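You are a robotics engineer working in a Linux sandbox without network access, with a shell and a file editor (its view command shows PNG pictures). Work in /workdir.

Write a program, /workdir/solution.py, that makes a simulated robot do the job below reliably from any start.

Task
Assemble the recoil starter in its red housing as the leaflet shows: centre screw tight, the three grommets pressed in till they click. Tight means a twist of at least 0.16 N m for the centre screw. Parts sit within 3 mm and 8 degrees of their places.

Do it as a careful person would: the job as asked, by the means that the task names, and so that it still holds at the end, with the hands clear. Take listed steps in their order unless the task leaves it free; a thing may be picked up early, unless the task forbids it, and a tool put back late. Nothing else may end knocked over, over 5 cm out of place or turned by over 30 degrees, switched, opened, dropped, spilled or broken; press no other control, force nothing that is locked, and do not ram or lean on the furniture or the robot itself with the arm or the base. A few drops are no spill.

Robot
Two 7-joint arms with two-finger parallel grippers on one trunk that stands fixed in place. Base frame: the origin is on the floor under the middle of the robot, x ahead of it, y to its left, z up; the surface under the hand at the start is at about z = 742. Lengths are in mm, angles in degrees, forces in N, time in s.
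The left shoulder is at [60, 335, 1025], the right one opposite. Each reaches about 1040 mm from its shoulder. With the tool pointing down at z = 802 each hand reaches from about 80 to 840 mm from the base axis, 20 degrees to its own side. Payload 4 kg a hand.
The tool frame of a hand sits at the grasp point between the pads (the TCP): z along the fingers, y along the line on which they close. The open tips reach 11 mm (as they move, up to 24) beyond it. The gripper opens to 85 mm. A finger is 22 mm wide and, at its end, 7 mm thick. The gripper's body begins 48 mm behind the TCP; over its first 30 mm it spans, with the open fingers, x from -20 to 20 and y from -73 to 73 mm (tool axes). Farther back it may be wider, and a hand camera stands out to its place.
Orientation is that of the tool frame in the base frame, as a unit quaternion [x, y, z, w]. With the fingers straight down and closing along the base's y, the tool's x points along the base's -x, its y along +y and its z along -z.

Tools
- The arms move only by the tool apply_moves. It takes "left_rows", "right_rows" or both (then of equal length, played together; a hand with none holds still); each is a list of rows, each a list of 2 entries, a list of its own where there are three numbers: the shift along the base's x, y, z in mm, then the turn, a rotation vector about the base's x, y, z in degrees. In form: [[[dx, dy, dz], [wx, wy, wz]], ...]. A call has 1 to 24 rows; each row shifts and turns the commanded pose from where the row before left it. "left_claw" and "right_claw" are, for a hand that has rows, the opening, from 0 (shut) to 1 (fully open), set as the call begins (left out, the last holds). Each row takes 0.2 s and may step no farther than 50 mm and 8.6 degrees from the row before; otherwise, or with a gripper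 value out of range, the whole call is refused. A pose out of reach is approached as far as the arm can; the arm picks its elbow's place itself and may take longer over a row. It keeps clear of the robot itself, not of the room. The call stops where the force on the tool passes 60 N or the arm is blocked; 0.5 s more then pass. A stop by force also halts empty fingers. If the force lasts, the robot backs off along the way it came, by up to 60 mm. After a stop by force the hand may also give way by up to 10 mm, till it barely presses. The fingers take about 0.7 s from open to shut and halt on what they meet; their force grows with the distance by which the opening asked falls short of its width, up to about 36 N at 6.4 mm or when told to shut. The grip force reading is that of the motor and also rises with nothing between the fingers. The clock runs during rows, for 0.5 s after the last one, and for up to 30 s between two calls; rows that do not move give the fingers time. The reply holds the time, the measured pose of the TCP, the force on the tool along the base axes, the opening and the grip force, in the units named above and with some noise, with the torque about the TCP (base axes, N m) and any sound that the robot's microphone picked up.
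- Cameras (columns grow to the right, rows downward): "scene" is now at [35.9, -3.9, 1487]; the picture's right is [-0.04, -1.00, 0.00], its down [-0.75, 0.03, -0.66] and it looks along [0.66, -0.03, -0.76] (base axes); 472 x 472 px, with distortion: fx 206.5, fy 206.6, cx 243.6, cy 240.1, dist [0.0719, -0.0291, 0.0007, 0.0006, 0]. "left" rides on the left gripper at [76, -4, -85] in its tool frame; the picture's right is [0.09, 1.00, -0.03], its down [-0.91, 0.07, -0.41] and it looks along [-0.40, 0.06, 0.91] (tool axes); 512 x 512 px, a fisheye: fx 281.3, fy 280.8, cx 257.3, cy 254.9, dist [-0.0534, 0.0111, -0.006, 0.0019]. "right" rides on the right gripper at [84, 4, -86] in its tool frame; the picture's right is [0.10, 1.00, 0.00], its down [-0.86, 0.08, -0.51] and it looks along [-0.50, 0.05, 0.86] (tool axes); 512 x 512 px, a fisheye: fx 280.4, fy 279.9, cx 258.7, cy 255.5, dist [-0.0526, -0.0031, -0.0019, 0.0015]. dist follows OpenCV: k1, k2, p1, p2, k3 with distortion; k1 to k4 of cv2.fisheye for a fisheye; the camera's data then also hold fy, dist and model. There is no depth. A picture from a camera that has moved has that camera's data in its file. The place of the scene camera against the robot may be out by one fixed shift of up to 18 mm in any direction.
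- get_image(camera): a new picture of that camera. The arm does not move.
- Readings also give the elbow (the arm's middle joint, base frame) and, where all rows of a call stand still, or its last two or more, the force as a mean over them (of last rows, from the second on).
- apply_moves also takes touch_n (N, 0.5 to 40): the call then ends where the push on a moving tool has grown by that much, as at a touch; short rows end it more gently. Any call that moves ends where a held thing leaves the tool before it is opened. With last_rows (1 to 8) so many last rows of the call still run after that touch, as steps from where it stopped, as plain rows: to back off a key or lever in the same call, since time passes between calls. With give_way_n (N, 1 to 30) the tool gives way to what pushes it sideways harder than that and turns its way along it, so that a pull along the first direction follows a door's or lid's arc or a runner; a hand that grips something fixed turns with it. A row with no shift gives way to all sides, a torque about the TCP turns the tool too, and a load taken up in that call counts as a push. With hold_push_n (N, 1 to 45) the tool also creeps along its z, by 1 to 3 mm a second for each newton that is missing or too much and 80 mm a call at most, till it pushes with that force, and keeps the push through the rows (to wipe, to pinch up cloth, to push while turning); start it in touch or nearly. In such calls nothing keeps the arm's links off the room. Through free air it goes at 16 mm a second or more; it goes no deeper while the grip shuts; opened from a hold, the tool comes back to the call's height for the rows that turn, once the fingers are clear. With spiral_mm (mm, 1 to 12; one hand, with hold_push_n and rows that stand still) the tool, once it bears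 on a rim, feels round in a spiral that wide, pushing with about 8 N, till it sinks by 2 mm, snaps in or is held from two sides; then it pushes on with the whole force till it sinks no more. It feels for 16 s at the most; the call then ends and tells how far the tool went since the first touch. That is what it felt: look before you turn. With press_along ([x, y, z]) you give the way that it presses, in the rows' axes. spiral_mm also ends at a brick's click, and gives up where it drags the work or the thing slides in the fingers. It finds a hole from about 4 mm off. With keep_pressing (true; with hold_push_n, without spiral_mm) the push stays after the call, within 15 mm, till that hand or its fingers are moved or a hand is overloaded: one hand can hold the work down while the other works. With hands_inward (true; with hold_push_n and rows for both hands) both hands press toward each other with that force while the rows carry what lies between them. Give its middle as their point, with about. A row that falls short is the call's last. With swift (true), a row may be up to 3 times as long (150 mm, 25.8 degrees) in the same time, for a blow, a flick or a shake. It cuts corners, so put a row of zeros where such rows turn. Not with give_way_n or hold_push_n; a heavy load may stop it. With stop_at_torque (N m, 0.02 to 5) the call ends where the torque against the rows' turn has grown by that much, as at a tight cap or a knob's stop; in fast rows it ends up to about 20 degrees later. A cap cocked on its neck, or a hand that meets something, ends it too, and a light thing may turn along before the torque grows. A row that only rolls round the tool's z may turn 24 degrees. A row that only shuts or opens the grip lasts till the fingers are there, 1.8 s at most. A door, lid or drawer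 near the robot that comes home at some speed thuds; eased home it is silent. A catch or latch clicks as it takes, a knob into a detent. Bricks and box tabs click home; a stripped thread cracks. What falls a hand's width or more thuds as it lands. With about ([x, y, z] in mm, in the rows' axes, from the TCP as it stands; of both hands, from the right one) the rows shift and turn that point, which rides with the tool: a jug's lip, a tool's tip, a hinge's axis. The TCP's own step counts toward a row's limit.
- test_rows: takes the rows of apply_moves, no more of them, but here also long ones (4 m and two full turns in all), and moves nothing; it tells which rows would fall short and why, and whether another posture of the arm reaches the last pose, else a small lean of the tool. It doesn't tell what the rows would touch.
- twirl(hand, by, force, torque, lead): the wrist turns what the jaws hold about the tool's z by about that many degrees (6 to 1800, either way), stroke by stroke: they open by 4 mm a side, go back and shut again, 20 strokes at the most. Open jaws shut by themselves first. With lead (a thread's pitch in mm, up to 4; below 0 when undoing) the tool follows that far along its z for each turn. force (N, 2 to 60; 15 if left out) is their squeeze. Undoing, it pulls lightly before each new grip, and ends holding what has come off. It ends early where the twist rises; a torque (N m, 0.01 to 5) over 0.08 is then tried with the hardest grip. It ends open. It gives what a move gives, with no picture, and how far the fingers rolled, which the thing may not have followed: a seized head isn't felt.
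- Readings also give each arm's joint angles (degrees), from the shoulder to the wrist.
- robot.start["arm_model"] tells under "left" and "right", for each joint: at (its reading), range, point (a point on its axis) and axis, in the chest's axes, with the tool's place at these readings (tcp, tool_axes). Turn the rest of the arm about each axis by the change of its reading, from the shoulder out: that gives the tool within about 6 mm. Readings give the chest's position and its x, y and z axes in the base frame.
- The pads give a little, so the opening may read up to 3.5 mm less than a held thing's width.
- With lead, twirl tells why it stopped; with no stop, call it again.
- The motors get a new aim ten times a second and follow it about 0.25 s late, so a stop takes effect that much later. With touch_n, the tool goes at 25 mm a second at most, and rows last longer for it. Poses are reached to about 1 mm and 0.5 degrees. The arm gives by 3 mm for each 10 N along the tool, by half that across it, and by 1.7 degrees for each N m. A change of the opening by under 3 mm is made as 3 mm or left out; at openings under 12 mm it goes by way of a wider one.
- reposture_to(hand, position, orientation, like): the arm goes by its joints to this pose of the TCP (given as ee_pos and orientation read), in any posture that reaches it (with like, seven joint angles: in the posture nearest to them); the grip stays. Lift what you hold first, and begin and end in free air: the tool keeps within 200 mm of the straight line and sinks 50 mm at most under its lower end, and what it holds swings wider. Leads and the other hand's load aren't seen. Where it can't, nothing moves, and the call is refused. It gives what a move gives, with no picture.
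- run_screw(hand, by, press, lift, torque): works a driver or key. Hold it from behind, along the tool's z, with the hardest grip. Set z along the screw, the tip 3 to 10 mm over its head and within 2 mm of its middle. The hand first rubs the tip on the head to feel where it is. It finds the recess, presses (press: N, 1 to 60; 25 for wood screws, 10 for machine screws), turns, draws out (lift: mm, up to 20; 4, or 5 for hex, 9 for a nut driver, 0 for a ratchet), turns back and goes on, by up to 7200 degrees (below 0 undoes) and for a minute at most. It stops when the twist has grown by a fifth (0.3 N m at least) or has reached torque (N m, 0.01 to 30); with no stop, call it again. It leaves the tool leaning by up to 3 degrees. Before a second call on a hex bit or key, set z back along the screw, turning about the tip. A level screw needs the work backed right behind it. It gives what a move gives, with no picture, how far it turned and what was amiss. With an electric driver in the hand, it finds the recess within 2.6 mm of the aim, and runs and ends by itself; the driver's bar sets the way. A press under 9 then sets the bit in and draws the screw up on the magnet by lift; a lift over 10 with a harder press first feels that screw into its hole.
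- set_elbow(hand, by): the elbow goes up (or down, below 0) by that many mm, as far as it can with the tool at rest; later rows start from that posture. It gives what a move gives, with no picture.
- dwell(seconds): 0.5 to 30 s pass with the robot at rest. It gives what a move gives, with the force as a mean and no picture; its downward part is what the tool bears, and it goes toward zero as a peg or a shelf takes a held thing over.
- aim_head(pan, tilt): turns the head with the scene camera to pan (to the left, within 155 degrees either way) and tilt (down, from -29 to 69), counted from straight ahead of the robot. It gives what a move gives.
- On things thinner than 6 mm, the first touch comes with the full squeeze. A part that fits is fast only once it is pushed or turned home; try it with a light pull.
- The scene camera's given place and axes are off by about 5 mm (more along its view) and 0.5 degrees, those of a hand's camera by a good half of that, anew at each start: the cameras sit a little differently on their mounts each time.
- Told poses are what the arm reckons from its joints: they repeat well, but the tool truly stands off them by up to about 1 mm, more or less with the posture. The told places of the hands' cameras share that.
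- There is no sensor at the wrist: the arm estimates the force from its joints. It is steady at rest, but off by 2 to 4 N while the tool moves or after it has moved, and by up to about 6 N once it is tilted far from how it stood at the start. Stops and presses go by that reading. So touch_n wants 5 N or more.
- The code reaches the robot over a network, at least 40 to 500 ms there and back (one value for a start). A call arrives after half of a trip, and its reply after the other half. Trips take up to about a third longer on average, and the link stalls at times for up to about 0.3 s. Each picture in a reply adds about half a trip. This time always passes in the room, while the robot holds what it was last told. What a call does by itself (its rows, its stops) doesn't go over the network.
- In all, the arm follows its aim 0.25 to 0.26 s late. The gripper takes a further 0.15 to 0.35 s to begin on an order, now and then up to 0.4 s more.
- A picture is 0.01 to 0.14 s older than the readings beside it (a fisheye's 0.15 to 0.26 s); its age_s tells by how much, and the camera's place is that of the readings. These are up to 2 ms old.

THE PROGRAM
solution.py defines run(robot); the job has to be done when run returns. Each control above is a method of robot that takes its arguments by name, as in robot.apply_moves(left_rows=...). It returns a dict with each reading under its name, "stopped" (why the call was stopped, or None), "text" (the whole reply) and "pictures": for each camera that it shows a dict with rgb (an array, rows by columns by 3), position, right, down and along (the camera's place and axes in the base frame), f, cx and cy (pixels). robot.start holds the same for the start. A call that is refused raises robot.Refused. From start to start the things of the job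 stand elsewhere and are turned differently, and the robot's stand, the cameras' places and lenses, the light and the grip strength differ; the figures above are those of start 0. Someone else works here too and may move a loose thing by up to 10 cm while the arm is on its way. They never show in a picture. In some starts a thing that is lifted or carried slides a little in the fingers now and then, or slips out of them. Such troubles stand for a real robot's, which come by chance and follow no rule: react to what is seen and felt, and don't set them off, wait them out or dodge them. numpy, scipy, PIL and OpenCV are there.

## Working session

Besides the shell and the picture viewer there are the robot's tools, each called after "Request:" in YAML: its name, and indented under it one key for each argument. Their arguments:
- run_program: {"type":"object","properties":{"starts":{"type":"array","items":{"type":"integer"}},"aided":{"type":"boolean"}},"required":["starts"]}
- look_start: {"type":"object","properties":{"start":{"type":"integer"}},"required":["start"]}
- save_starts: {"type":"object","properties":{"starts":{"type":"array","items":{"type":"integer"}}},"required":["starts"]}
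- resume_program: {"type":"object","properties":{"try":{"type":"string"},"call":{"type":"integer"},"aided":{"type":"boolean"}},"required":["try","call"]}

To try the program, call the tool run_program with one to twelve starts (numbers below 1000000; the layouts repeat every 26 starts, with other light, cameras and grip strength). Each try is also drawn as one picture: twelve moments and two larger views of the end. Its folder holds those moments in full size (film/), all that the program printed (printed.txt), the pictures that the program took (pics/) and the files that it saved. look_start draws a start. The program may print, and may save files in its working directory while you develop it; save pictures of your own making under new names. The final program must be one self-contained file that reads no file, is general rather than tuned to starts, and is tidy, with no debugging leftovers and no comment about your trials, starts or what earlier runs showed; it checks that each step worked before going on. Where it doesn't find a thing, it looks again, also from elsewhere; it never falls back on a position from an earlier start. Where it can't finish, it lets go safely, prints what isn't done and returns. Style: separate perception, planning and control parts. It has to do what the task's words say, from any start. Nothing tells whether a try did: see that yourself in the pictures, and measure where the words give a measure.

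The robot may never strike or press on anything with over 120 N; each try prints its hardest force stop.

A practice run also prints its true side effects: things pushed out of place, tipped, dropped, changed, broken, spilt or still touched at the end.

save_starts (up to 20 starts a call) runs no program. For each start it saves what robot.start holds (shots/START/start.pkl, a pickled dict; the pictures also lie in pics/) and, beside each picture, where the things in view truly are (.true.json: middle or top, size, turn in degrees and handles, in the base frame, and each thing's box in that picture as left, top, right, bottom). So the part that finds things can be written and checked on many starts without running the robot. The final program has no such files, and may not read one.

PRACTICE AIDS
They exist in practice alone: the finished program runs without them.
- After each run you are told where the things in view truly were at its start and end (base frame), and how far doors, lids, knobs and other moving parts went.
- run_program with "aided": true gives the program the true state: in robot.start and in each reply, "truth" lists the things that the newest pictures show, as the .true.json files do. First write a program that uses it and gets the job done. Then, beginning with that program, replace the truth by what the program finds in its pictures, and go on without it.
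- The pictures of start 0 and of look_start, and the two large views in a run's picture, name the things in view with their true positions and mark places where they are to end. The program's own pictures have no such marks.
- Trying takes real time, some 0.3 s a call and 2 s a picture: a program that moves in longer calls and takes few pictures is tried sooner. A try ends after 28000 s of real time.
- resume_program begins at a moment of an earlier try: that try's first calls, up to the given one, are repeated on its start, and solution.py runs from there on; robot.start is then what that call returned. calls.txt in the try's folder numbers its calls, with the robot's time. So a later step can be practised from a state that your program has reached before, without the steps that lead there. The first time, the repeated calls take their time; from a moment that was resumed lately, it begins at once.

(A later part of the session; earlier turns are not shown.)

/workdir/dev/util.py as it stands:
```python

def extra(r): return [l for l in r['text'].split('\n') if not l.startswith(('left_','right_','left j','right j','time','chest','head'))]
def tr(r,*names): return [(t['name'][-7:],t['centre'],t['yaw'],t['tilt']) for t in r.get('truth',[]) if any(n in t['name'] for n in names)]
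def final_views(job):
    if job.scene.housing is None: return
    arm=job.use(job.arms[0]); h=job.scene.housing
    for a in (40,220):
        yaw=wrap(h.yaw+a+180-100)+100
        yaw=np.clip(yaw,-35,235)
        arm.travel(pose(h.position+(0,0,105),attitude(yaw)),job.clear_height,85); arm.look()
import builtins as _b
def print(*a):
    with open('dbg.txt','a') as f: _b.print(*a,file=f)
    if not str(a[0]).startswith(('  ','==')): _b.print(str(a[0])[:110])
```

```bash
cd /workdir && cat src/25_scene.py
```

```text
# =============================================================================
# Perception: finding and following the things on the bench
# =============================================================================

BENCH_HEIGHT = 742.0
GRAIN = {HANDLE: 3.0, RIM: 2.5, TRAY: 4.0, PULLEY: 1.6, CASSETTE: 1.2, PLATE: 1.2}
FINE_GRAIN = 0.8
LEAST_SUPPORT = {HANDLE: 0.4, DRIVER: 0.4, RIM: 0.5, HOUSING: 0.45, TRAY: 0.55, CASSETTE: 0.45, PULLEY: 0.4, PLATE: 0.55,
                 GROMMET: 0.55, PAWL: 0.5, SHIM: 0.55, SPRING: 0.52, SCREW: 0.48}

# The leans in which a thing rests on a level face, and those in which it may rest against something.
STABLE = {CASSETTE: (0,), SHIM: (0,), PULLEY: (0,), PAWL: (0, 180, 86, -86), SPRING: (0, 90), PLATE: (0, 180),
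          SCREW: (0, 63, 180), GROMMET: (0, 90, 180), DRIVER: (86.5,)}
PROPPED = {CASSETTE: (15, 35), SHIM: (20, 45), PULLEY: (12, 25), PAWL: (0, 180, 90, -90), SPRING: (25, 55),
           PLATE: (15, 35), SCREW: (25, 45, 95, 140), GROMMET: (30, 65, 120)}


def resting(shape, scale, level, rotation=np.eye(3)):
    """The body over the origin, turned like this, with its lowest point at the level."""
    body = Body(shape, pose(rotation=rotation), scale)
    return body.moved(Z * (level - body.cloud[:, 2].min()))


def is_seen(body, strictness=1.0):
    """Tells whether the pictures bear the body out.  On its side, a small part shows fainter edges."""
    if body is None:
        return False
    allowance = {SCREW: 0.55, GROMMET: 0.8}.get(body.shape, 1) if 50 < body.tilt < 130 else 1
    return body.support >= strictness * allowance * LEAST_SUPPORT[body.shape]


def nearest_views(views, point, count):
    seeing = [view for view in views if view.sees(point[None])[0]]
    return sorted(seeing, key=lambda view: norm(view.eye - point))[:count]


def mark_bearing(views, body, radius, height, weights, others=()):
    """The bearing on a circle round the body's axis at which a tone stands out from its neighbours."""
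    points = body.point(radius * bearing(np.arange(360.0)) + height * Z)
    contrast = np.zeros(360)
    for view in views:
        seen = view.sees(points, others)
        tone = np.full(360, np.nan)
        tone[seen] = windows(view.tones @ weights, view.project(points[seen]), 0).ravel()
        tone = np.mean([np.roll(tone, k) for k in range(-3, 4)], 0)
        contrast += np.nan_to_num(tone - np.maximum(np.roll(tone, 12), np.roll(tone, -12)))
    return contrast


def orient(views, body, others=()):
    """Turns a nearly round body about its axis till its small features match the pictures."""
    if body.shape is CASSETTE:
        return body.spun(mark_bearing(views, body, 32.5, 11, Z - 150 * X, others).argmax() + 90)
    if body.shape is HOUSING:
        return body.spun(120 * mark_bearing(views, body, 58, 25, Y - X, [body])[::120].argmax())
    if body.shape is RIM:
        return body.at(orient(views, replace(body, shape=LUGS)).frame)
    if body.shape in (LUGS, PULLEY):
        options = [body.spun(angle) for angle in np.arange(0, body.shape.period, 3.75) - body.shape.period / 2]
        return max(options, key=lambda option: sum(view.match(option, 0, others).item() for view in views))
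    return body


def refine(views, body, spread, reach=4.0, others=()):
    """The body's pose by the pictures, from a guess that is up to reach mm off."""
    body = triangulate(views, body, reach, spread, others)
    body = fit(views, body, spread, reaches=(4, 3, 2.5, 2), others=others)
    return fit(views, orient(views, body, others), spread, reaches=(2.5, 2, 1.5, 1.5), others=others)


def locate(views, guesses, centre, radius, spread, known=(), others=(), count=4):
    """The likeliest pose of a thing within the radius, or None."""
    grain = GRAIN.get(guesses[0].shape, FINE_GRAIN)
    centre = np.array([centre[0], centre[1], guesses[0].middle[2]])
    rough = [body for view in views for body in search(view, guesses, centre, radius, grain, known)]
    found = distinct(rough, 3 * grain, count)
    for reach in (4 * grain, 2 * grain):
        found = [refine(nearest_views(views, body.middle, 4), body, spread, reach, others) for body in found]
    return max(found, key=lambda body: body.support, default=None)


def evidence(views, body, others=()):
    """Like the support, but it favours the pose that explains more edges."""
    return (body.support - 0.2) * np.sqrt(sum(len(view.outline(body, others)[0]) for view in views))


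def identify(views, guesses, spread, others):
    """The pose that best explains the pictures, from guesses at how a thing is turned where it lies."""
    reach, options = 7 * GRAIN.get(guesses[0].shape, FINE_GRAIN), []
    for guess in guesses:
        body = triangulate(views, guess, reach, spread, others)
        options.append(replace(body, support=np.mean([view.match(body, 1, others).max() for view in views])))
    found = [refine(views, body, spread, 1, others) for body in distinct(options, 0.5, 7)]
    return max(found, key=lambda body: evidence(views, body, others))


def changes(views, earlier, centre, radius, known, count):
    """The spots, level with the centre, where all the views show edges and the earlier ones showed none."""
    steps = np.arange(-radius, radius, 1.0)
    points = centre + np.stack(np.meshgrid(steps, steps, [0]), -1)[:, :, 0]

    def edginess(view):
        strength = cv2.remap(abs(view.edge_directions), (view.project(points) + MARGIN).astype(np.float32), None, 1)
        seen = view.sees(points.reshape(-1, 3)).reshape(strength.shape)
        return np.where(seen, cv2.GaussianBlur(strength, (0, 0), 4), np.nan)

    now, before = (np.array([edginess(view) for view in group]) for group in (views, earlier))
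    change = np.nan_to_num(np.fmin.reduce(now) - 1.5 * np.fmin.reduce(before)) * (np.isfinite(now).sum(0) > 1)
    for body in known:
        change[norm((points - body.middle)[..., :2], axis=2) < body.shape.radius + 10] = 0
    peaks = change * (change == cv2.dilate(change, np.ones((17, 17))))
    return list(points.reshape(-1, 3)[np.argsort(-peaks, axis=None)[:count]])


def in_fingers(view, body):
    """The pose of a held thing by its own hand's view.  It may have slid along the pads."""
    axes, long = view.tool[:3, :3], body.shape is DRIVER
    kept = fit([view], body, (1, 1.5, 0.5, 1, 2, 1) if long else (1, 0.5, 0.3, 0.5, 2, 3), axes)
    turns = product([0], np.linspace(-14, 14, 19 if long else 5), range(-18, 19, 3) if body.shape.period else [0])
    starts = [slide(view, kept.at(turned(kept.frame, axes @ angles, tips(view.tool))), 10) for angles in turns]
    slid = max((fit([view], kept, (3, 0.5, 0.5, 1, 10, 10), axes, start=start) for start in distinct(starts, 0.7, 4)),
               key=lambda option: option.support)
    print('  in hand', round(kept.support, 2), round(slid.support, 2), (slid.middle - kept.middle) @ axes, turn_vector(slid.frame @ inv(kept.frame)) @ axes)  #D
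    return slid if 1 - slid.support < 0.8 * (1 - kept.support) else kept


class Scene:
    """What is known of the bench: the housing, the tray, the loose things and the fitted parts."""

    def __init__(self):
        self.housing = self.tray = None
        self.loose = []
        self.seated = []
        self.doubted = []
        self.record = []
        self.housing_record = []
        self.surveyed = []

    @property
    def floor(self):
        return self.housing.position[2] if self.housing else BENCH_HEIGHT

    @property
    def fitted(self):
        return self.contents(self.housing)

    @property
    def decoys(self):
        """What was taken for a part more than once, and could not be picked up."""
        return [body for body in self.doubted if sum(norm(body.middle - other.middle) < 7 for other in self.doubted) > 2]

    def contents(self, housing):
        return [part.carried(housing.frame) for part in self.seated]

    def bodies(self, *without):
        return [body for body in (self.housing, self.tray, *self.fitted, *self.loose)
                if body is not None and body not in without]

    def parts(self, shape):
        return [part for part in self.loose if part.shape is shape]

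    def find_housing(self, views):
        scales = [self.housing.scale] if self.housing else (0.9, 0.96, 1.02, 1.08)
        guesses = [resting(RIM, scale, self.floor).spun(yaw) for scale in scales for yaw in (0, 40, 80)]
        spread = (10, 10, 2, 0, 0, 10) if self.housing else (10, 10, 10, 0, 0, 10, 5)
        rim = locate(views, guesses, np.mean([view.eye for view in views], 0), 350, spread, count=2)
        if rim is not None:
            near = nearest_views(views, rim.middle, 4)
            rims = [refine(near, replace(rim, scale=rim.scale * change), spread, others=self.contents(rim))
                    for change in ([1] if self.housing else (0.95, 0.975, 1, 1.025, 1.05))]
            rim = max(rims, key=lambda body: body.support)
            print('  find housing', rim.position, round(rim.scale, 3), round(rim.support, 2))  #D
        if is_seen(rim):
            self.housing = orient(views, replace(rim, shape=HOUSING))
        return is_seen(rim)

    def find_tray(self, views):
        guesses = [resting(TRAY, self.housing.scale, self.floor).spun(yaw) for yaw in range(0, 360, 5)]
        tray = locate(views, guesses, self.housing.position, 330, (10, 10, 2, 0, 0, 5), [self.housing])
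        self.tray = tray if is_seen(tray) else self.tray
        print('  find tray', tray and (tray.position, round(tray.support, 2)))  #D
        return is_seen(tray)

    def laid_out(self, shape):
        """The poses in which a part can have been laid out, over the origin."""
        scale, top = self.housing.scale, self.floor + 10 * self.housing.scale
        if shape in (CASSETTE, PULLEY, PLATE):
            return [resting(shape, scale, self.floor)]
        if shape is PAWL:
            return [resting(shape, scale, top).spun(yaw) for yaw in range(0, 360, 15)]
        if shape is SHIM:
            rib = self.tray.frame[:3, 0]
            return [resting(shape, scale, top + 8 * scale),
                    *(resting(shape, scale, top, turn(rib * lean)) for lean in (-26, -17, 0, 17, 26))]
        return [resting(shape, scale, top + rise * scale) for rise in ((0, 4.8) if shape is SCREW else (0,))]

    def find_laid_out(self, views, shape, centre, radius):
        self.add(locate(views, self.laid_out(shape), centre, radius, self.spread(shape),
                        [self.housing, *self.loose], self.bodies()))

    def level_under(self, point):
        """The height of the uppermost known face under a point."""
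        plumb = point * (1, 1, 0) + np.arange(self.floor, point[2], 0.5)[:, None] * Z
        inside = np.any([body.shape.distance(body.local(plumb)) < 0 for body in self.bodies()], 0)
        return plumb[inside, 2].max(initial=self.floor)

    def fallen(self, shape, leans, spot):
        """The part at this spot, with each of these leans in each direction."""
        level = self.level_under(spot + 5 * Z)
        bodies = [resting(shape, self.housing.scale, level, turn(Z * yaw) @ turn(Y * lean)) for lean in leans
                  for yaw in range(0, 360, 20 if lean % 180 > 50 or shape is PAWL else 45 if lean % 180 else 360)]
        return [body.moved((spot - body.middle) * (1, 1, 0)) for body in bodies]

    def identify(self, views, shape, spot):
        """How the part lies at this spot: in a stable pose, unless another one fits clearly better."""
        others = self.bodies()
        stable = identify(views, self.fallen(shape, STABLE[shape], spot), (5, 5, 1, 0.2, 0.2, 10), others)
        propped = identify(views, [guess.moved(spot - guess.middle) for guess in self.fallen(shape, PROPPED[shape], spot)],
                           (5, 5, 5, 12, 12, 12), others)
        return propped if propped.support > max(stable.support + 0.1, LEAST_SUPPORT[shape]) else stable

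    def novelty(self, views, part, strictness=1.0):
        """How much better the views bear the part out than those of the survey; zero if it cannot lie there."""
        others = self.bodies()
        gap = min(part.cloud[:, 2].min() - self.floor, *(body.shape.distance(body.local(part.cloud)).min() for body in others))
        second = sorted(support([view], part, others) for view in views)[-2]
        taken = any(norm(body.middle - part.middle) < 7 for body in (*self.loose, *self.decoys))
        if abs(gap) > 4 or second < 0.6 * part.support or taken or not is_seen(part, strictness):
            return 0.0
        if any(norm(body.middle - part.middle) < body.shape.radius + 8 for body in self.surveyed):
            return part.support - 0.15
        inside = norm((part.middle - self.housing.position)[:2]) < 60
        record = inside and self.housing_record or self.record
        earlier = refine(nearest_views(record, part.middle, 3), part, (1.5, 1.5, 1.5, 0, 0, 0), 2, others)
        return part.support - earlier.support

    def strays(self, views, shape, centre, radius):
        """What may be the part, any way up on the bench, on the tray or in the housing; the likeliest first."""
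        grain, others = GRAIN.get(shape, FINE_GRAIN), self.bodies()
        known = [*self.loose, *self.decoys, *(part for part in self.fitted if part.shape is shape)]
        areas = [(np.append(centre[:2], self.floor + 10), radius)]
        if norm((self.housing.position - centre)[:2]) < radius + 60:
            areas.append((self.housing.point(Z * (38 if len(self.seated) > 2 else 22)), 70))
        rough = []
        for (middle, extent), view in product(areas, views):
            guesses = self.fallen(shape, {*STABLE[shape], PROPPED[shape][0]}, middle)
            rough += distinct(search(view, [guess.moved(middle - guess.middle) for guess in guesses],
                                     middle, extent, grain, known), 3 * grain, 12)
        rough = [fit(views, triangulate(views, body, 7 * grain, (6, 6, 12), others), (4, 4, 4, 8, 8, 8),
                     reaches=(3, 2, 1.5), others=others) for body in rough]
        spots = changes(views, self.record, *areas[0], [self.housing, *known], 3) if shape is SCREW else []
        most = len(spots) + 3
        for body in sorted(rough, key=lambda body: -evidence(views, body, others)):
            if len(spots) < most and all(norm(body.middle - spot) > 10 * grain for spot in spots):
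                spots.append(body.middle)
        found = [self.identify(views, shape, spot) for spot in spots]
        print('  stray', *[(*b.middle.round().astype(int).tolist(), round(b.tilt), round(float(b.support), 2), round(float(self.novelty(views, b)), 2)) for b in found])  #D
        rated = [replace(part, support=self.novelty(views, part, 0.75)) for part in found]
        return [part for part in distinct(rated, 10, 3) if part.support > 0.15]

    def confirm(self, views, stray):
        """Tells whether views from round a stray part bear it out.  If so, enters it."""
        part = self.identify(views, stray.shape, stray.middle)
        print('  confirm', part.middle, round(part.tilt), round(part.support, 2), round(self.novelty(views, part), 2))  #D
        if self.novelty(views, part) > 0.2:
            return self.add(self.grounded(part)) is not None
        self.doubted += [stray] * 2
        return False

    def find_driver(self, views, centre, radius):
        guesses = [replace(resting(DRIVER, 1.0, self.floor - 1, turn(Z * yaw) @ turn(Y * lean)), shape=HANDLE)
                   for lean in STABLE[DRIVER] for yaw in range(0, 360, 10)]
        handle = locate(views, guesses, centre, radius, (5, 5, 3, 3, 3, 4, 4))
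        driver = handle and fit(views, replace(handle, shape=DRIVER), (2, 2, 2, 1, 1, 1, 1), others=self.bodies())
        return self.add(driver) is not None

    def add(self, part):
        """Enters a loose thing, if the pictures bear it out, and gives it back."""
        if part: print('  see', part.shape.name[-6:], part.position, round(part.tilt), round(part.yaw), round(part.support, 2))  #D
        if not is_seen(part):
            return None
        if part.shape is PULLEY and abs(wrap(part.yaw - self.housing.yaw)) > 90:
            part = part.spun(180)
        self.loose.append(part)
        return part

    def follow_part(self, views, part):
        """Updates a loose thing and the tray by close views.  Gives None if the thing has gone."""
        if self.tray and self.tray.shape.distance(self.tray.local(part.middle)) < 40:
            tray = refine(views, self.tray, (2, 2, 2, 0.3, 0.3, 1), 3, self.loose)
            self.tray = tray if is_seen(tray) else self.tray
        self.loose.remove(part)
        spread = self.spread(part.shape)
        if self.lies_flat(part):
            spread = (3, 3, 2, 0.01, 0.01, 6)
        elif all(abs(part.tilt - abs(lean)) > 4 for lean in STABLE[part.shape]):
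            spread = (3, 3, 2, 8, 8, 6)
        return self.add(self.grounded(refine(views, part, spread, 6, self.bodies())))

    def lies_flat(self, part):
        """Tells whether the part is a shim that lies flat on the bench or on the tray."""
        levels = np.array([self.floor, self.tray.point(10 * Z)[2]])
        return part.shape is SHIM and part.tilt < 4 and abs(part.middle[2] - levels).min() < 3

    def grounded(self, part):
        """The fallen part, with its height corrected by the face on which it lies."""
        gap = part.cloud[:, 2].min() - self.level_under(part.middle + 3 * Z)
        return part.moved(-gap * Z) if abs(gap) < 4 and (self.lies_flat(part) or gap < 0 and part.tilt > 50) else part

    def follow_housing(self, views):
        """Updates the housing's pose.  Tells whether it is still about where it was."""
        depth = 2 if len(views) > 1 else 0.1
        level = self.housing.at(pose(self.housing.position, turn(Z * self.housing.yaw)))
        moved = triangulate(views, level, 6, (5, 5, depth), self.fitted)
        spun = moved.at(orient(views, replace(moved, shape=LUGS)).frame)
        housing = max((fit(views, start, (3, 3, depth, 0.2, 0.2, 4), reaches=(5, 4, 3, 2, 1.5, 1.5),
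                           others=self.contents(start)) for start in distinct([moved, spun], 1, 2)),
                      key=lambda body: body.support)
        print('  housing', housing.position - self.housing.position, round(wrap(housing.yaw - self.housing.yaw), 1), round(housing.support, 2))  #D
        if is_seen(housing):
            self.housing = housing
        return is_seen(housing)

    def follow_pulley(self, views):
        """Updates the pulley's pose.  Gives its turn in the housing."""
        index = [part.shape for part in self.seated].index(PULLEY)
        fitted = self.fitted
        pulley = fit(views, fitted.pop(index), (0.5, 0.5, 0.3, 0.1, 0.1, 4), others=[self.housing, *fitted])
        self.seated[index] = pulley.carried(inv(self.housing.frame))
        print('  pulley', self.seated[index].position, round(self.seated[index].yaw, 1), round(pulley.support, 2))  #D
        return self.seated[index].yaw

    def seat(self, step):
        """The part of this step as it is to sit."""
        base = next(body for body in (self.housing, *self.fitted) if body.shape is step.base)
        return Body(step.shape, pose(base.point(step.place), base.frame[:3, :3]), base.scale).spun(step.yaw)

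    def sits(self, views, step):
        """Tells whether the views show the part of this step in its seat."""
        seat = self.seat(step)
        part = refine(views, seat, (2, 2, 4, 2, 2, 5), 5, self.bodies())
        offset = seat.local(part.position)
        spin = wrap(part.yaw - seat.yaw, step.shape.period) if step.shape.period else 0
        print('  sits', offset, round(part.tilt, 1), round(spin, 1), round(part.support, 2))  #D
        sitting = (part.support > 0.7 * LEAST_SUPPORT[step.shape] and norm(offset[:2]) < 2.2 and offset[2] < 2.6
                   and part.tilt < 8 and abs(spin) < 8)
        if sitting:
            self.housing_record = views
        return sitting

    def enter(self, step):
        self.seated.append(self.seat(step).carried(inv(self.housing.frame)))

    @staticmethod
    def spread(shape):
        tilt = {SHIM: 8, DRIVER: 8, SCREW: 1.5, GROMMET: 1.5}.get(shape, 0.3)
        return 3, 3, 2, tilt, tilt, 6
```

```bash
cd /workdir && cat src/20_vision.py; cat mk.sh; cat dev/dbg.py dev/inj.py dev/exp11.py; wc -l dev/util.py
```

```text
# =============================================================================
# Perception: cameras, and fitting shapes to the edges in their pictures
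# =============================================================================

MARGIN = 32

# The colours that a thing can show: ranges of log(red / green), log(red / blue) and brightness.
TONES = {
    "housing": ((0.25, 3), (0.22, 3), (30, 256)),
    "tray": ((-0.1, 0.55), (0.24, 1.3), (50, 256)),
    "spring cassette": ((-0.3, 0.3), (-0.4, 0.45), (0, 200)),
    "shim": ((-0.2, 0.5), (-0.1, 3), (70, 256)),
    "rope pulley": ((-0.2, 0.2), (-0.3, 0.4), (150, 256)),
    "pawl": ((-0.3, 0.3), (-0.4, 0.45), (0, 140)),
    "friction spring": ((-0.3, 0.35), (-0.4, 0.5), (30, 256)),
    "friction plate": ((-0.2, 0.3), (-0.05, 1.2), (40, 256)),
    "centre screw": ((-0.3, 0.25), (-0.4, 0.38), (50, 256)),
    "rubber": ((-0.3, 0.3), (-0.4, 0.45), (0, 150)),
    "trim": ((0.22, 1.2), (0.55, 3), (60, 256)),
    "grommet": ((-0.3, 0.3), (-0.4, 0.45), (0, 140)),
}


def windows(padded, pixels, reach):
    """The square patches of a padded picture round these pixels."""
    columns, rows = (np.round(pixels).astype(int) + MARGIN - reach).T
    return sliding_window_view(padded, (2 * reach + 1,) * 2)[rows, columns]


class View:
    """One fisheye picture with the pose of its camera and of the hand that carries it."""

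    def __init__(self, picture, camera, tool, width):
        self.rgb = picture["rgb"]
        self.focal = np.array([picture["f"], picture.get("fy", picture["f"])])
        self.centre = np.array([picture["cx"], picture["cy"]])
        self.distortion = np.append(np.asarray(picture["dist"], float)[3::-1], 1)
        self.camera, self.tool, self.width = camera, tool, width
        self.hand = Body(hand_shape(round(width * 2) / 2), tool)
        self.held, self.masks = [], {}

    @property
    def eye(self):
        return self.camera[:3, 3]

    @cached_property
    def smooth(self):
        return cv2.GaussianBlur(self.rgb.astype(np.float32), (0, 0), 0.6)

    def project(self, points):
        local = (points - self.eye) @ self.camera[:3, :3]
        radius = norm(local[..., :2], axis=-1) + 1e-9
        angle = np.minimum(np.arctan2(radius, local[..., 2]), 1.5)
        bent = angle * np.polyval(self.distortion, angle ** 2)
        return local[..., :2] * (bent / radius)[..., None] * self.focal + self.centre

    def rays(self, flat):
        angle = bent = norm(flat, axis=-1, keepdims=True)
        for _ in range(8):
            angle = bent / np.polyval(self.distortion, angle ** 2)
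        return np.concatenate([unit(flat) * np.sin(angle), np.cos(angle)], -1)

    def on_plane(self, pixels, height):
        """Where the rays through these pixels meet a level plane."""
        rays = self.rays((pixels - self.centre) / self.focal) @ self.camera[:3, :3].T
        return self.eye + rays * (height - self.eye[2]) / rays[..., 2:]

    def inside(self, pixels):
        size = np.array(self.rgb.shape[1::-1])
        return (((pixels > 5) & (pixels < size - 6)).all(-1)
                & (norm(pixels - size / 2, axis=-1) < 0.53 * size[0]))

    def sees(self, points, others=()):
        seen = self.inside(self.project(points))
        rays = unit(self.eye - points)
        for other in (self.hand, *self.held, *others):
            size = np.hypot(other.shape.radius, other.shape.height) * other.scale
            if other is self.hand or (norm(np.cross(other.middle - points, rays), axis=1) < size).any():
                lifted = points + (0 if other is self.hand else 2) * rays
                seen &= ~other.shape.hides(other.local(lifted), other.local(self.eye))
        return seen

    def outline(self, body, others=()):
        """The body's visible edge samples: points, pixels and normals in the picture."""
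        local, tangents = body.outline(self.eye)
        points = body.point(local)
        if not isinstance(body.shape, Pads):
            seen = self.sees(points, others)
            points, tangents = points[seen], tangents[seen]
        pixels = self.project(points)
        along = unit(self.project(points + 0.1 * tangents @ body.frame[:3, :3].T) - pixels)
        return points, pixels, along[:, ::-1] * (1, -1)

    def colours(self, pixels):
        grid = np.asarray(pixels, np.float32).reshape(len(pixels), -1, 2)
        values = cv2.remap(self.smooth, grid, None, cv2.INTER_CUBIC, borderMode=cv2.BORDER_REPLICATE)
        return values.reshape(*np.shape(pixels)[:-1], 3)

    def nearest_edges(self, pixels, normals, reach):
        """For each sample, the offset along its normal to the likeliest edge, and a weight."""
        steps = np.arange(-reach - 1, reach + 1.01, 0.5)
        lines = pixels[:, None] + normals[:, None] * steps[:, None]
        along = (normals[:, ::-1] * (1, -1))[:, None]
        profile = sum(self.colours(lines + k * along) for k in (-1, 0, 1)) / 3
        slope = norm(profile[:, 2:] - profile[:, :-2], axis=2)
        before, middle, after = slope[:, :-2], slope[:, 1:-1], slope[:, 2:]
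        steps = steps[2:-2]
        merit = ((middle >= before) & (middle > after)) * np.sqrt(middle) * np.exp(-(steps / reach) ** 2)
        pick = np.arange(len(pixels)), merit.argmax(1)
        fine = 0.25 * (before - after)[pick] / np.minimum((before - 2 * middle + after)[pick], -1e-6)
        weight = np.clip((middle[pick] - 3) / 10, 0, 1) * (merit[pick] > 0)
        return np.where(weight > 0, steps[pick[1]] + fine, 0), weight

    @cached_property
    def edge_directions(self):
        """A padded complex picture: twice the gradient's angle, with its strength up to 1."""
        soft = cv2.GaussianBlur(np.log(self.rgb.astype(np.float32) + 25), (0, 0), 1.0)
        gradient = (cv2.Sobel(soft, -1, 1, 0) + 1j * cv2.Sobel(soft, -1, 0, 1)) / 8
        field = (gradient ** 2).sum(2) / ((abs(gradient) ** 2).sum(2) + 0.05 ** 2)
        return np.pad(field.astype(np.complex64), MARGIN)

    @cached_property
    def tones(self):
        soft = np.pad(self.smooth, ((MARGIN, MARGIN), (MARGIN, MARGIN), (0, 0)))
        red, green, blue = np.moveaxis(np.log(soft + 15), 2, 0)
        return np.stack([red - green, red - blue, soft.max(2)], 2)

    def tinted(self, body, reach=0, others=()):
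        """The share of the body that shows its own colours, for each shift of up to reach pixels."""
        share = 1.0
        for piece in body.shape.pieces:
            if piece.name not in self.masks:
                self.masks[piece.name] = cv2.inRange(self.tones, *np.transpose(TONES[piece.name])) > 0
            points = body.point(piece.filling)
            pixels = self.project(points[self.sees(points, others)])
            share = share * windows(self.masks[piece.name], pixels, reach).sum(0) / max(len(pixels), 1)
        return share

    def match(self, body, reach, others=()):
        """How well the body's outline and colour match, for each shift of up to reach pixels."""
        _, pixels, normals = self.outline(body, others)
        if len(pixels) < 12:
            return np.zeros((2 * reach + 1,) * 2)
        keep = np.linspace(0, len(pixels) - 1, min(len(pixels), 200 if reach > 4 else 2000)).astype(int)
        weights = ((normals[keep] @ (1, -1j)) ** 2).astype(np.complex64)
        shown = np.sqrt(len(pixels) / len(body.outline(self.eye)[0]))
        agreement = np.tensordot(weights, windows(self.edge_directions, pixels[keep], reach), 1).real / len(keep)
        return agreement * shown * (0.2 + 0.8 * self.tinted(body, reach, others))


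class Overhead(View):
    """A view redrawn as a plain camera would see it that looks straight down from the same eye.

    The edges of the things that are already known are blanked out.
    """

    def __init__(self, view, focal, known):
        self.camera, self.masks, half = pose(view.eye, turn(180 * X)), {}, int(1.4 * focal)
        self.focal, self.centre = np.full(2, focal), np.full(2, half)
        pixels = np.stack(np.meshgrid(*[np.arange(2 * half)] * 2), -1)
        soft = cv2.GaussianBlur(view.rgb, (0, 0), 0.35 * view.focal[0] / focal)
        self.rgb = cv2.remap(soft, view.project(self.on_plane(pixels, 0)).astype(np.float32), None, cv2.INTER_LINEAR)
        blank = np.zeros(self.edge_directions.shape, np.uint8)
        for body in (*known, *view.held):
            cv2.fillConvexPoly(blank, cv2.convexHull(np.round(self.project(body.cloud)).astype(np.int32) + MARGIN), 1)
        self.edge_directions[cv2.dilate(blank, None, iterations=2) > 0] = 0

    def sees(self, points, others=()):
        return self.inside(self.project(points))

    def project(self, points):
        local = (points - self.eye) @ self.camera[:3, :3]
        return local[..., :2] / np.maximum(local[..., 2:], 1) * self.focal + self.centre

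    def rays(self, flat):
        return np.concatenate([flat, np.ones_like(flat[..., :1])], -1)


def support(views, body, others=()):
    """The share of the body's visible outline that lies on edges, lessened if the colours are wrong."""
    hits = count = shown = 0
    for view in views:
        _, pixels, normals = view.outline(body, others)
        if len(pixels) >= 8:
            offset, weight = view.nearest_edges(pixels, normals, 1.5)
            aligned = windows(view.edge_directions, pixels, 0).ravel() * (normals @ (1, -1j)) ** 2
            tint = min(1.0, 0.3 + np.mean(view.tinted(body, 0, others)))
            hits += tint * np.sum(weight * (abs(offset) < 1) * (abs(np.angle(aligned)) < 0.9))
            count += len(pixels)
            shown = max(shown, len(pixels) / len(body.outline(view.eye)[0]))
    return hits / max(count, 1) * min(1, shown / 0.35)


def fit(views, body, spread, axes=np.eye(3), reaches=(4, 3, 2, 1.5, 1.5), others=(), start=None):
    """Moves the body till its outline lies on the pictures' edges.

    spread tells how far the body may be off: along and about the three axes, and in
    percent of its scale.  A zero holds that freedom fixed.
    """
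    spread = np.append(spread, np.zeros(7 - len(spread)))
    basis = np.eye(7)
    basis[:3, :3] = basis[3:6, 3:6] = axes
    basis = (basis * spread)[:, spread > 0]
    prior, body = body, start or body
    for reach in reaches:
        middle, slopes, offsets, weights = body.middle, [], [], []
        for view in views:
            points, pixels, normals = view.outline(body, others)
            if len(points) < 8:
                continue
            pull = np.stack([((view.project(points + 0.1 * e) - pixels) * normals).sum(1) * 10
                             for e in (X, Y, Z)], 1)
            lever = points - middle
            slopes.append(np.column_stack([pull, np.radians(np.cross(lever, pull)), (lever * pull).sum(1) / 100]))
            offset, weight = view.nearest_edges(pixels, normals, reach)
            offsets.append(offset)
            weights.append(weight)
        if not slopes:
            return replace(body, support=0.0)
        slopes, offsets, weights = np.concatenate(slopes) @ basis, np.concatenate(offsets), np.concatenate(weights)
        drift = np.linalg.pinv(basis) @ np.r_[middle - prior.middle, turn_vector(body.frame @ inv(prior.frame)),
                                              100 * np.log(body.scale / prior.scale)]
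        step = np.zeros(len(drift))
        for _ in range(5):
            trust = weights / (1 + ((offsets - slopes @ step) / (0.3 * reach)) ** 2)
            step = np.linalg.solve(slopes.T * trust @ slopes + np.eye(len(step)), slopes.T @ (trust * offsets) - drift)
        step = basis @ step
        growth, rotation = np.exp(step[6] / 100), turn(step[3:6])
        position = middle + step[:3] + growth * rotation @ (body.position - middle)
        body = Body(body.shape, pose(position, rotation @ body.frame[:3, :3]), body.scale * growth)
    return replace(body, support=support(views, body, others))


def slide(view, body, reach, others=()):
    """Slides the body, at its height, to the best match within reach pixels."""
    scores = view.match(body, reach, others)
    row, column = np.unravel_index(scores.argmax(), scores.shape)
    middle = body.middle
    target = view.on_plane(view.project(middle) + (column - reach, row - reach), middle[2])
    return replace(body.moved(target - middle), support=scores.max()) if scores.any() else replace(body, support=0.0)


def distinct(bodies, distance, count):
    """The best supported bodies that lie apart from each other."""
    kept = []
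    for body in sorted(bodies, key=lambda b: -b.support):
        if len(kept) < count and all(body.apart(other) > distance for other in kept):
            kept.append(body)
    return kept


def search(view, guesses, centre, radius, grain, known=()):
    """Slides each guess over the disc round the centre, in steps of grain mm, and lists its best places."""
    reach, found = 26, []
    overhead = Overhead(view, (view.eye[2] - centre[2]) / grain, known)
    count = int(np.ceil(radius / ((reach - 2) * grain)))
    steps = (np.arange(count) - (count - 1) / 2) * 2 * (reach - 2) * grain
    for x, y in product(steps, steps):
        spot = centre + (x, y, 0)
        if np.hypot(x, y) < radius + reach * grain and overhead.sees(spot):
            for guess in guesses:
                found.append(slide(overhead, guess.moved((spot - guess.middle) * (1, 1, 0)), reach))
    return [body for body in found if norm((body.middle - centre)[:2]) < radius]


def triangulate(views, body, reach, spread, others=()):
    """Moves the body to where the lines of sight through its best match in each view meet."""
    stiffness, pull = np.diag(0.2 / np.square(spread[:3])), np.zeros(3)
    for view in views:
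        pixels = int(np.clip(reach * view.focal[0] / norm(body.middle - view.eye), 3, MARGIN - 2))
        seen = slide(view, body, pixels, others)
        ray = unit(seen.middle - view.eye)
        across = (np.eye(3) - np.outer(ray, ray)) * min(1, max(seen.support, 0) / 0.4) ** 4
        stiffness, pull = stiffness + across, pull + across @ (seen.middle - body.middle)
    return body.moved(np.linalg.solve(stiffness, pull))


def pad_error(views):
    """The shift and turn, in the tool frame, by which the told camera sees its own pads displaced."""
    errors, weights = [], []
    for view in views:
        pads = Body(Pads(view.width), view.tool)
        ray = unit(pads.position - view.eye)
        starts = [slide(view, pads.moved(depth * ray), 22) for depth in np.arange(-10, 10.1, 1.0)]
        seen = fit([view], pads, (4, 4, 4, 0.3, 0.3, 0.3), start=max(starts, key=lambda b: b.support),
                   reaches=(3, 2, 1.5, 1.5, 1.5))
        error = inv(view.tool) @ seen.frame
        errors.append(np.r_[error[:3, 3], turn_vector(error)])
        weights.append(seen.support ** 6 + 1e-9)
    error = np.average(errors, 0, weights)
    return pose(error[:3], turn(error[3:]))


#!/bin/bash
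# usage: mk.sh [extra files]  -> joins the sources into solution.py
cat /workdir/src/*.py "$@" > /workdir/solution.py; cat /workdir/src/*.py > /workdir/dev/core.py

# ---- development wrapper ----
import pickle as _pk, json as _js
class _Rec:
    def __init__(s,robot): s._r=robot; s.start=robot.start; s.Refused=robot.Refused; s.log=[('start',{},robot.start)]
    def __getattr__(s,n):
        f=getattr(s._r,n)
        def g(**kw):
            r=f(**kw); s.log.append((n,kw,r)); return r
        return g
_run=run
def run(robot):
    rec=_Rec(robot); np.set_printoptions(precision=1,suppress=True,linewidth=200,legacy='1.25')
    try: _run(rec)
    finally:
        for n,kw,r in rec.log:
            for p in r.get('pictures',{}).values():
                if 'rgb' in p: p['png']=cv2.imencode('.png',p.pop('rgb'))[1]
        _pk.dump(rec.log,open('log.pkl','wb'))

class Inj(Job):
    ONLY=None
    def __init__(s,robot):
        super().__init__(robot); s.done=set(); s.rng=np.random.default_rng(int(robot.start['left_ee_pos'][0]*10)); s.robot=robot
    def insert(s,step):
        if id(step) not in s.done and s.grasp.cost<25 and (s.ONLY is None or step.shape in s.ONLY):
            s.done.add(id(step)); arm=s.arm
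            f=max(0,s.rng.uniform(-0.5,0.55)); a=raised(arm.aim,s.clear_height-15*(f==0)); d=(s.scene.housing.position-a[:3,3])*(1,1,0)
            arm.travel(shifted(a,f*d),0)
            arm.move(shifted(arm.aim,30*unit(d)+10*Z),step=10,rest=3,opening=arm.width+12); s.last_seen=arm.held.middle; arm.load=None
            raise Dropped('TEST')
        super().insert(step)
    def attempt(s,name,action,*a):
        if action.__name__ in('run_down','tighten','return_driver','press_grommet'): return True
        if not super().attempt(name,action,*a):
            print('FAILED',); s.scene.enter(a[0]); s.hide(a[0])
        return True
    def hide(s,step):
        seen=[t for _,_,r in s.robot.log for t in r.get('truth',[]) if step.shape.name in t['name'] and all(norm(t['centre']-b.middle)>9 for b in s.scene.bodies() if b.shape is step.shape)]
        if seen:
            b=Body(SPRING if step.shape is not SHIM else SHIM,pose(),1.0); b=b.moved(seen[-1]['centre']-b.middle)
            import copy; s.scene.loose.append(replace(b,shape=copy.copy(b.shape)))
_p=print
def print(*a):
    if 'TEST' in str(a[0]): a=('  test drop',)
    if str(a[0]).startswith('Trying to fit'): a=(a[0][14:],)
    _p(*a)
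def run(robot): Inj(robot).run()

def run(robot):
    job=Job(robot); job.survey(); sc=job.scene; sc.enter(STACK[2]); job.pick(STACK[3],np.inf); arm=job.arm; sc.seated=[]
    out=-sc.tray.frame[:3,1]; brink=sc.tray.point((0,-109,10)); part=arm.held; line=[]
    for trial,step in enumerate((2,2,2,2,2,2,5,5,5,5,10,10,10,10)):
        load=arm.load
        R=max((attitude(azimuth(out)+s) for s in (90,-90)),key=lambda R:-(R@load.axis)@out)
        if part.tilt<30 or part.tilt>150: R=attitude(azimuth(out)+90*(-1)**(trial//2))
        held=load.carried(pose(rotation=R)); tool=pose((brink-4*out-held.middle)*(1,1,0)+Z*(brink[2]+.3-held.cloud[:,2].min()),R)
        arm.travel(shifted(tool,10*Z),sc.floor+50); arm.lower(tool[2,3]); arm.release(arm.width+14)
        arm.move(shifted(arm.aim,17*out),step=step,rest=2); arm.rise(40)
        spot=brink+10*out-6*Z; views=job.look_round(spot,95,3)
        t=min([t for t in robot.log[-1][2]['truth'] if 'pawl' in t['name']],key=lambda t:norm(t['centre']-spot))
        part=sc.grounded(sc.identify(views,PAWL,np.array(t['centre'],float))); sc.loose.append(part)
        _b.print(step,'true',t['tilt'],round((t['centre']-brink)@out),'seen',round(part.tilt),round(part.axis@out,1),round(part.frame[2,0]),round(part.support,2))
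        P=PINCHES[PAWL]; pinches=P[-2:] if 30<part.tilt<150 else [Pinch(10*Y+3.75*Z,7,2,90,offsets=(s*7,),pitches=(p,)) for p,s in ((0,-1),(180,1))]
        opts=[(part.frame@g,p) for p in pinches for g,_,_ in replace(p,offsets=p.offsets[:1],pitches=p.pitches[:1]).grips(part)]
        tool,p=min(opts,key=lambda o:o[0][2,2]); tool=min((tool,tool@pose(rotation=turn(180*Z))),key=arm.reach.effort)
        job.grip(part,Grasp(0,tool,tool,p.width*part.scale,p.width*part.scale+6))
14 dev/util.py
```

```bash
cd /workdir && cat dev/util.py dev/ed.py dev/off.py dev/gr.py dev/sec.sh dev/lg.py dev/rel.py py; ls runs | tail -8; ls dev
```

```text
def extra(r): return [l for l in r['text'].split('\n') if not l.startswith(('left_','right_','left j','right j','time','chest','head'))]
def tr(r,*names): return [(t['name'][-7:],t['centre'],t['yaw'],t['tilt']) for t in r.get('truth',[]) if any(n in t['name'] for n in names)]
def final_views(job):
    if job.scene.housing is None: return
    arm=job.use(job.arms[0]); h=job.scene.housing
    for a in (40,220):
        yaw=wrap(h.yaw+a+180-100)+100
        yaw=np.clip(yaw,-35,235)
        arm.travel(pose(h.position+(0,0,105),attitude(yaw)),job.clear_height,85); arm.look()
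import builtins as _b
def print(*a):
    with open('dbg.txt','a') as f: _b.print(*a,file=f)
    if not str(a[0]).startswith(('  ','==')): _b.print(str(a[0])[:110])
def sub(f,a,b):
    import glob
    f=glob.glob(f'/workdir/src/{f}*')[0]
    s=open(f).read(); assert s.count(a)==1,(f,s.count(a),a); open(f,'w').write(s.replace(a,b))
def between(f,a,b,new):
    """replace from the start of a up to the start of b"""
    import glob
    f=glob.glob(f'/workdir/src/{f}*')[0]
    s=open(f).read(); assert s.count(a)==1,(f,s.count(a),a); i=s.index(a); j=s.index(b,i+1) if b else len(s)
    open(f,'w').write(s[:i]+new+s[j:])
import pickle,sys,time,cv2,numpy as np
sys.path.insert(0,'/workdir/dev')
from core import *
np.set_printoptions(precision=2,suppress=True,linewidth=200)
def toolof(r,side): return pose(r[side+'_ee_pos'],Rotation.from_quat(r[side+'_orientation']).as_matrix())
def mkview(p,last,side,corr=np.eye(4)):
    if 'rgb' not in p: p['rgb']=cv2.imdecode(p['png'],1)
    axes=np.array([p['right'],p['down'],p['along']],float).T
    told=pose(p['position'],Rotation.from_matrix(axes).as_matrix()); tool=toolof(last,side)
    v=View(p,tool@corr@inv(tool)@told,tool,last[side+'_width']); v.side=side
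    return v
def pkview(f,corr=np.eye(4)):
    d=pickle.load(open(f,'rb')); side,p=list(d['pictures'].items())[0]
    if isinstance(corr,dict): corr=corr[side]
    v=mkview(p,d['last'],side,corr); v.truth=d.get('truth'); return v
COL=[(0,255,0),(255,0,255),(0,255,255),(255,255,0),(0,128,255),(255,128,0)]
def draw(v,bodies,sc=2,others=(),crop=None,label=None,size=None):
    """crop: (centre point, half px)"""
    im=v.rgb; o=np.zeros(2)
    if crop is not None:
        c=np.round(v.project(np.asarray(crop[0],float))).astype(int); h=crop[1]
        big=np.pad(im,((600,600),(600,600),(0,0))); c=np.clip(c,-100,600)
        im=big[c[1]-h+600:c[1]+h+600,c[0]-h+600:c[0]+h+600]; o=c-h
        if size: sc=size/(2*h)
    im=cv2.resize(im,None,fx=sc,fy=sc,interpolation=cv2.INTER_CUBIC)
    for i,b in enumerate(bodies):
        _,px,n=v.outline(b,[x for x in others if x is not b])
        for p in px:
            q=((p-o+.5)*sc-.5); cv2.circle(im,(int(round(q[0])),int(round(q[1]))),1 if sc>1.9 else 0,COL[i%6],-1)
    im=np.ascontiguousarray(im[::-1,::-1])
    if label: cv2.putText(im,label,(4,14),0,.45,(0,0,0),3); cv2.putText(im,label,(4,14),0,.45,(255,255,0),1)
    return im
def save(name,ims,cols):
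    ims=list(ims); cols=min(cols,len(ims))
    while len(ims)%cols: ims.append(ims[0]*0)
    cv2.imwrite(name,np.vstack([np.hstack(ims[i:i+cols]) for i in range(0,len(ims),cols)])[:,:,::-1])
exec(open('/workdir/dev/fromtruth.py').read())
def runviews(run,calib=True):
    log=pickle.load(open(f'/workdir/runs/{run}/log.pkl','rb')); last=log[0][2]; raw=[]
    for i,(n,kw,r) in enumerate(log):
        if 'left_ee_pos' in r: last=r
        if n=='get_image' and kw['camera']!='scene': raw.append((i,r['pictures'][kw['camera']],last,kw['camera'],r.get('truth')))
    corr={}
    for s in ('left','right'):
        vs=[mkview(*x[1:4]) for x in raw if x[3]==s][:3]
        corr[s]=inv(pad_error(vs)) if vs and calib else np.eye(4)
    V={}
    for i,p,l,s,t in raw:
        V[i]=mkview(p,l,s,corr[s]); V[i].truth=t; V[i].last=l
    return V,log
def plane(v,body,origin,u,w,half,res):
    g=np.arange(-half,half+1e-6,res); A,Bb=np.meshgrid(g,-g)
    P=body.point(np.array(origin)+A[...,None]*np.array(u)+Bb[...,None]*np.array(w))
    im=cv2.remap(v.rgb,v.project(P).astype(np.float32),None,cv2.INTER_CUBIC)
    for a in np.arange(-(half//5)*5,half+.1,5):
        for b in np.arange(-(half//5)*5,half+.1,5): cv2.circle(im,(int(round((a+half)/res)),int(round((b+half)/res))),1+(a==0==b),(0,255,255),-1)
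    return im
def survey_scene(run):
    import core,re
    V,log=runviews(run); txt=open(f'/workdir/runs/{run}/dbg.txt').read()
    marks=[(m[0],int(m[1])) for m in re.findall(r'== (.*) (\d+)',txt)]
    k0=max([k for n,k in marks if 'find the' in n],default=0); vs=[V[i] for i in V if i>k0][:9]
    p=getattr(core,'print',print); core.print=lambda *a:None
    sc=Scene(); sc.find_housing(vs[:6]); sc.find_tray(vs[3:6])
    for s in (PULLEY,CASSETTE,PLATE): sc.find_laid_out(vs[:3],s,sc.housing.position+180*Y,330)
    for s in (*[GROMMET]*3,PAWL,PAWL,SHIM,SPRING,SCREW): sc.find_laid_out(vs[6:],s,sc.tray.position,130)
    sc.record,sc.surveyed=vs,list(sc.loose); core.print=p
    return sc,V,log,marks
# gr.py RUN name : every grasp on a part, one line each
import sys,re
for run in sys.argv[1].split(','):
  txt=open(f'/workdir/runs/{run}/dbg.txt').read(); print(run)
  for sec in txt.split('== ')[1:]:
    L=sec.strip().split('\n')
    if sys.argv[2] not in L[0]: continue
    out=[]; see=''
    for l in L[1:]:
        l=re.sub(r'\s+',' ',l).replace('. ',' ').replace('.]',']').replace('[ ','[').replace('False','F').replace('True','T').strip()
        if l.startswith('see'): m=re.findall(r'-?[\d.]+',l); see=f'@{float(m[0]):.0f},{float(m[1]):.0f} t{m[3]} y{m[4]} {m[5]}'
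        elif l.startswith('grasp'): out.append('\n   '+see+' '+l[6]+l[l.index(' ',6):])
        elif l.startswith('down T'): out.append('hit'+l.split()[-1] if l.split()[-1]!=']' else 'hit'+l.split()[-2])
        elif l.startswith('width'): out.append('w'+l[6:])
        elif l.startswith('test'): out=[]
        elif l.startswith(('the','grommet')): out.append((see if 'longer' in l or 'cannot' in l else '')+' <'+l[-22:]+'>')
        elif l.startswith('sits'): out.append('sits')
    if out and 'not found' not in out[0]: print(L[0].split()[-1],' '.join(out).strip())
#!/bin/bash
# sec.sh RUN name : the debug lines of the tasks whose name matches
awk -v n="$2" '/^==/{p=($0~n)} p' /workdir/runs/$1/dbg.txt | grep -v "^  housing\|^  in hand\|^  load\|^  pulley" | sed 's/  */ /g; s/\. / /g; s/\.\]/]/g; s/False/F/g' | cut -c1-${3:-125}
import sys
from off import *
exec(open('/workdir/dev/util.py').read().split('import builtins')[0])
log=pickle.load(open(f'/workdir/runs/{sys.argv[1]}/log.pkl','rb'))
for i in range(len(log))[int(sys.argv[2]):int(sys.argv[3]) if len(sys.argv)>3 else None]:
    n,kw,r=log[i]
    s=kw.get('hand') or ('left' if 'left_rows' in kw else 'right')
    if s+'_ee_pos' not in r: print(i,n,kw.get('camera')); continue
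    rows=np.array(kw.get(s+'_rows',np.zeros((1,2,3))))
    print(i,s[0],len(rows),*np.round(rows.sum(0),1),{k.replace(s+'_',''):np.round(v,2).tolist() for k,v in kw.items() if 'rows' not in k and k!='hand'},np.array(r[s+'_ee_pos']),np.array(r[s+'_contact_force']),r[s+'_width'],[e[8:75] for e in extra(r)])
# usage: rel.py RUN name from to : the thing's true middle in the tool frame
import sys
from off import *
log=pickle.load(open(f'/workdir/runs/{sys.argv[1]}/log.pkl','rb')); last=None
np.set_printoptions(precision=1)
for i in range(int(sys.argv[3]),min(len(log),int(sys.argv[4]))):
    n,kw,r=log[i]
    s=kw.get('camera') or kw.get('hand') or ('left' if 'left_rows' in kw else 'right')
    if s+'_ee_pos' not in r: continue
    T=toolof(r,s); ts=[t for t in r.get('truth',[]) if sys.argv[2] in t['name']]
    if not ts: continue
    t=min(ts,key=lambda t:norm(np.array(t['centre'])-T[:3,3]))
    print(i,s[0],round(r['time'],1),'z',round(T[2,3]),transform(inv(T),t['centre']),round(wrap(t['yaw']-azimuth(-T[:3,0]))),t['tilt'],r[s+'_width'],r[s+'_grip_force'],(r['stopped'] or '')[:40])
#!/bin/bash
PYTHONPATH=$PYTHONPATH:/workdir/dev exec python "$@"
028_start8
028_start9
029_start10
030_start10
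030_start12
030_start29
030_start8
031_start7
a1.py
a2.py
a3.py
a4.py
a5.py
a6.py
a7.py
a8.py
base.py
core.py
crop.py
dbg.py
dbg.txt
ed.py
efit.py
exp1.py
exp10.py
exp11.py
exp2.py
exp3.py
exp4.py
exp5.py
exp6.py
exp7.py
exp8.py
exp9.py
fail.py
fromtruth.py
geo.py
gr.py
h53.pkl
inj.py
lg.py
m1.py
m2.py
m3.py
m4.py
m5.py
m6.py
m7.py
m8.py
m9.py
mont.py
off.py
par.sh
pl.py
rel.py
s1.py
scr.py
sec.sh
t1.py
t2.py
truth.py
util.py
v1.py
v2.py
v3.py
v4.py
v5.py
v6.py
v7.py
v8.py
v9.py
```

```bash
cd /workdir && cat > final.sh <<'E'
#!/bin/bash
cat /workdir/src/*.py | grep -v '#D$' > /workdir/solution.py; python -m py_compile /workdir/solution.py; wc -l /workdir/solution.py
E
chmod +x final.sh; ./final.sh; cp -r src /tmp/src_c5
```

```text
2045 /workdir/solution.py
```

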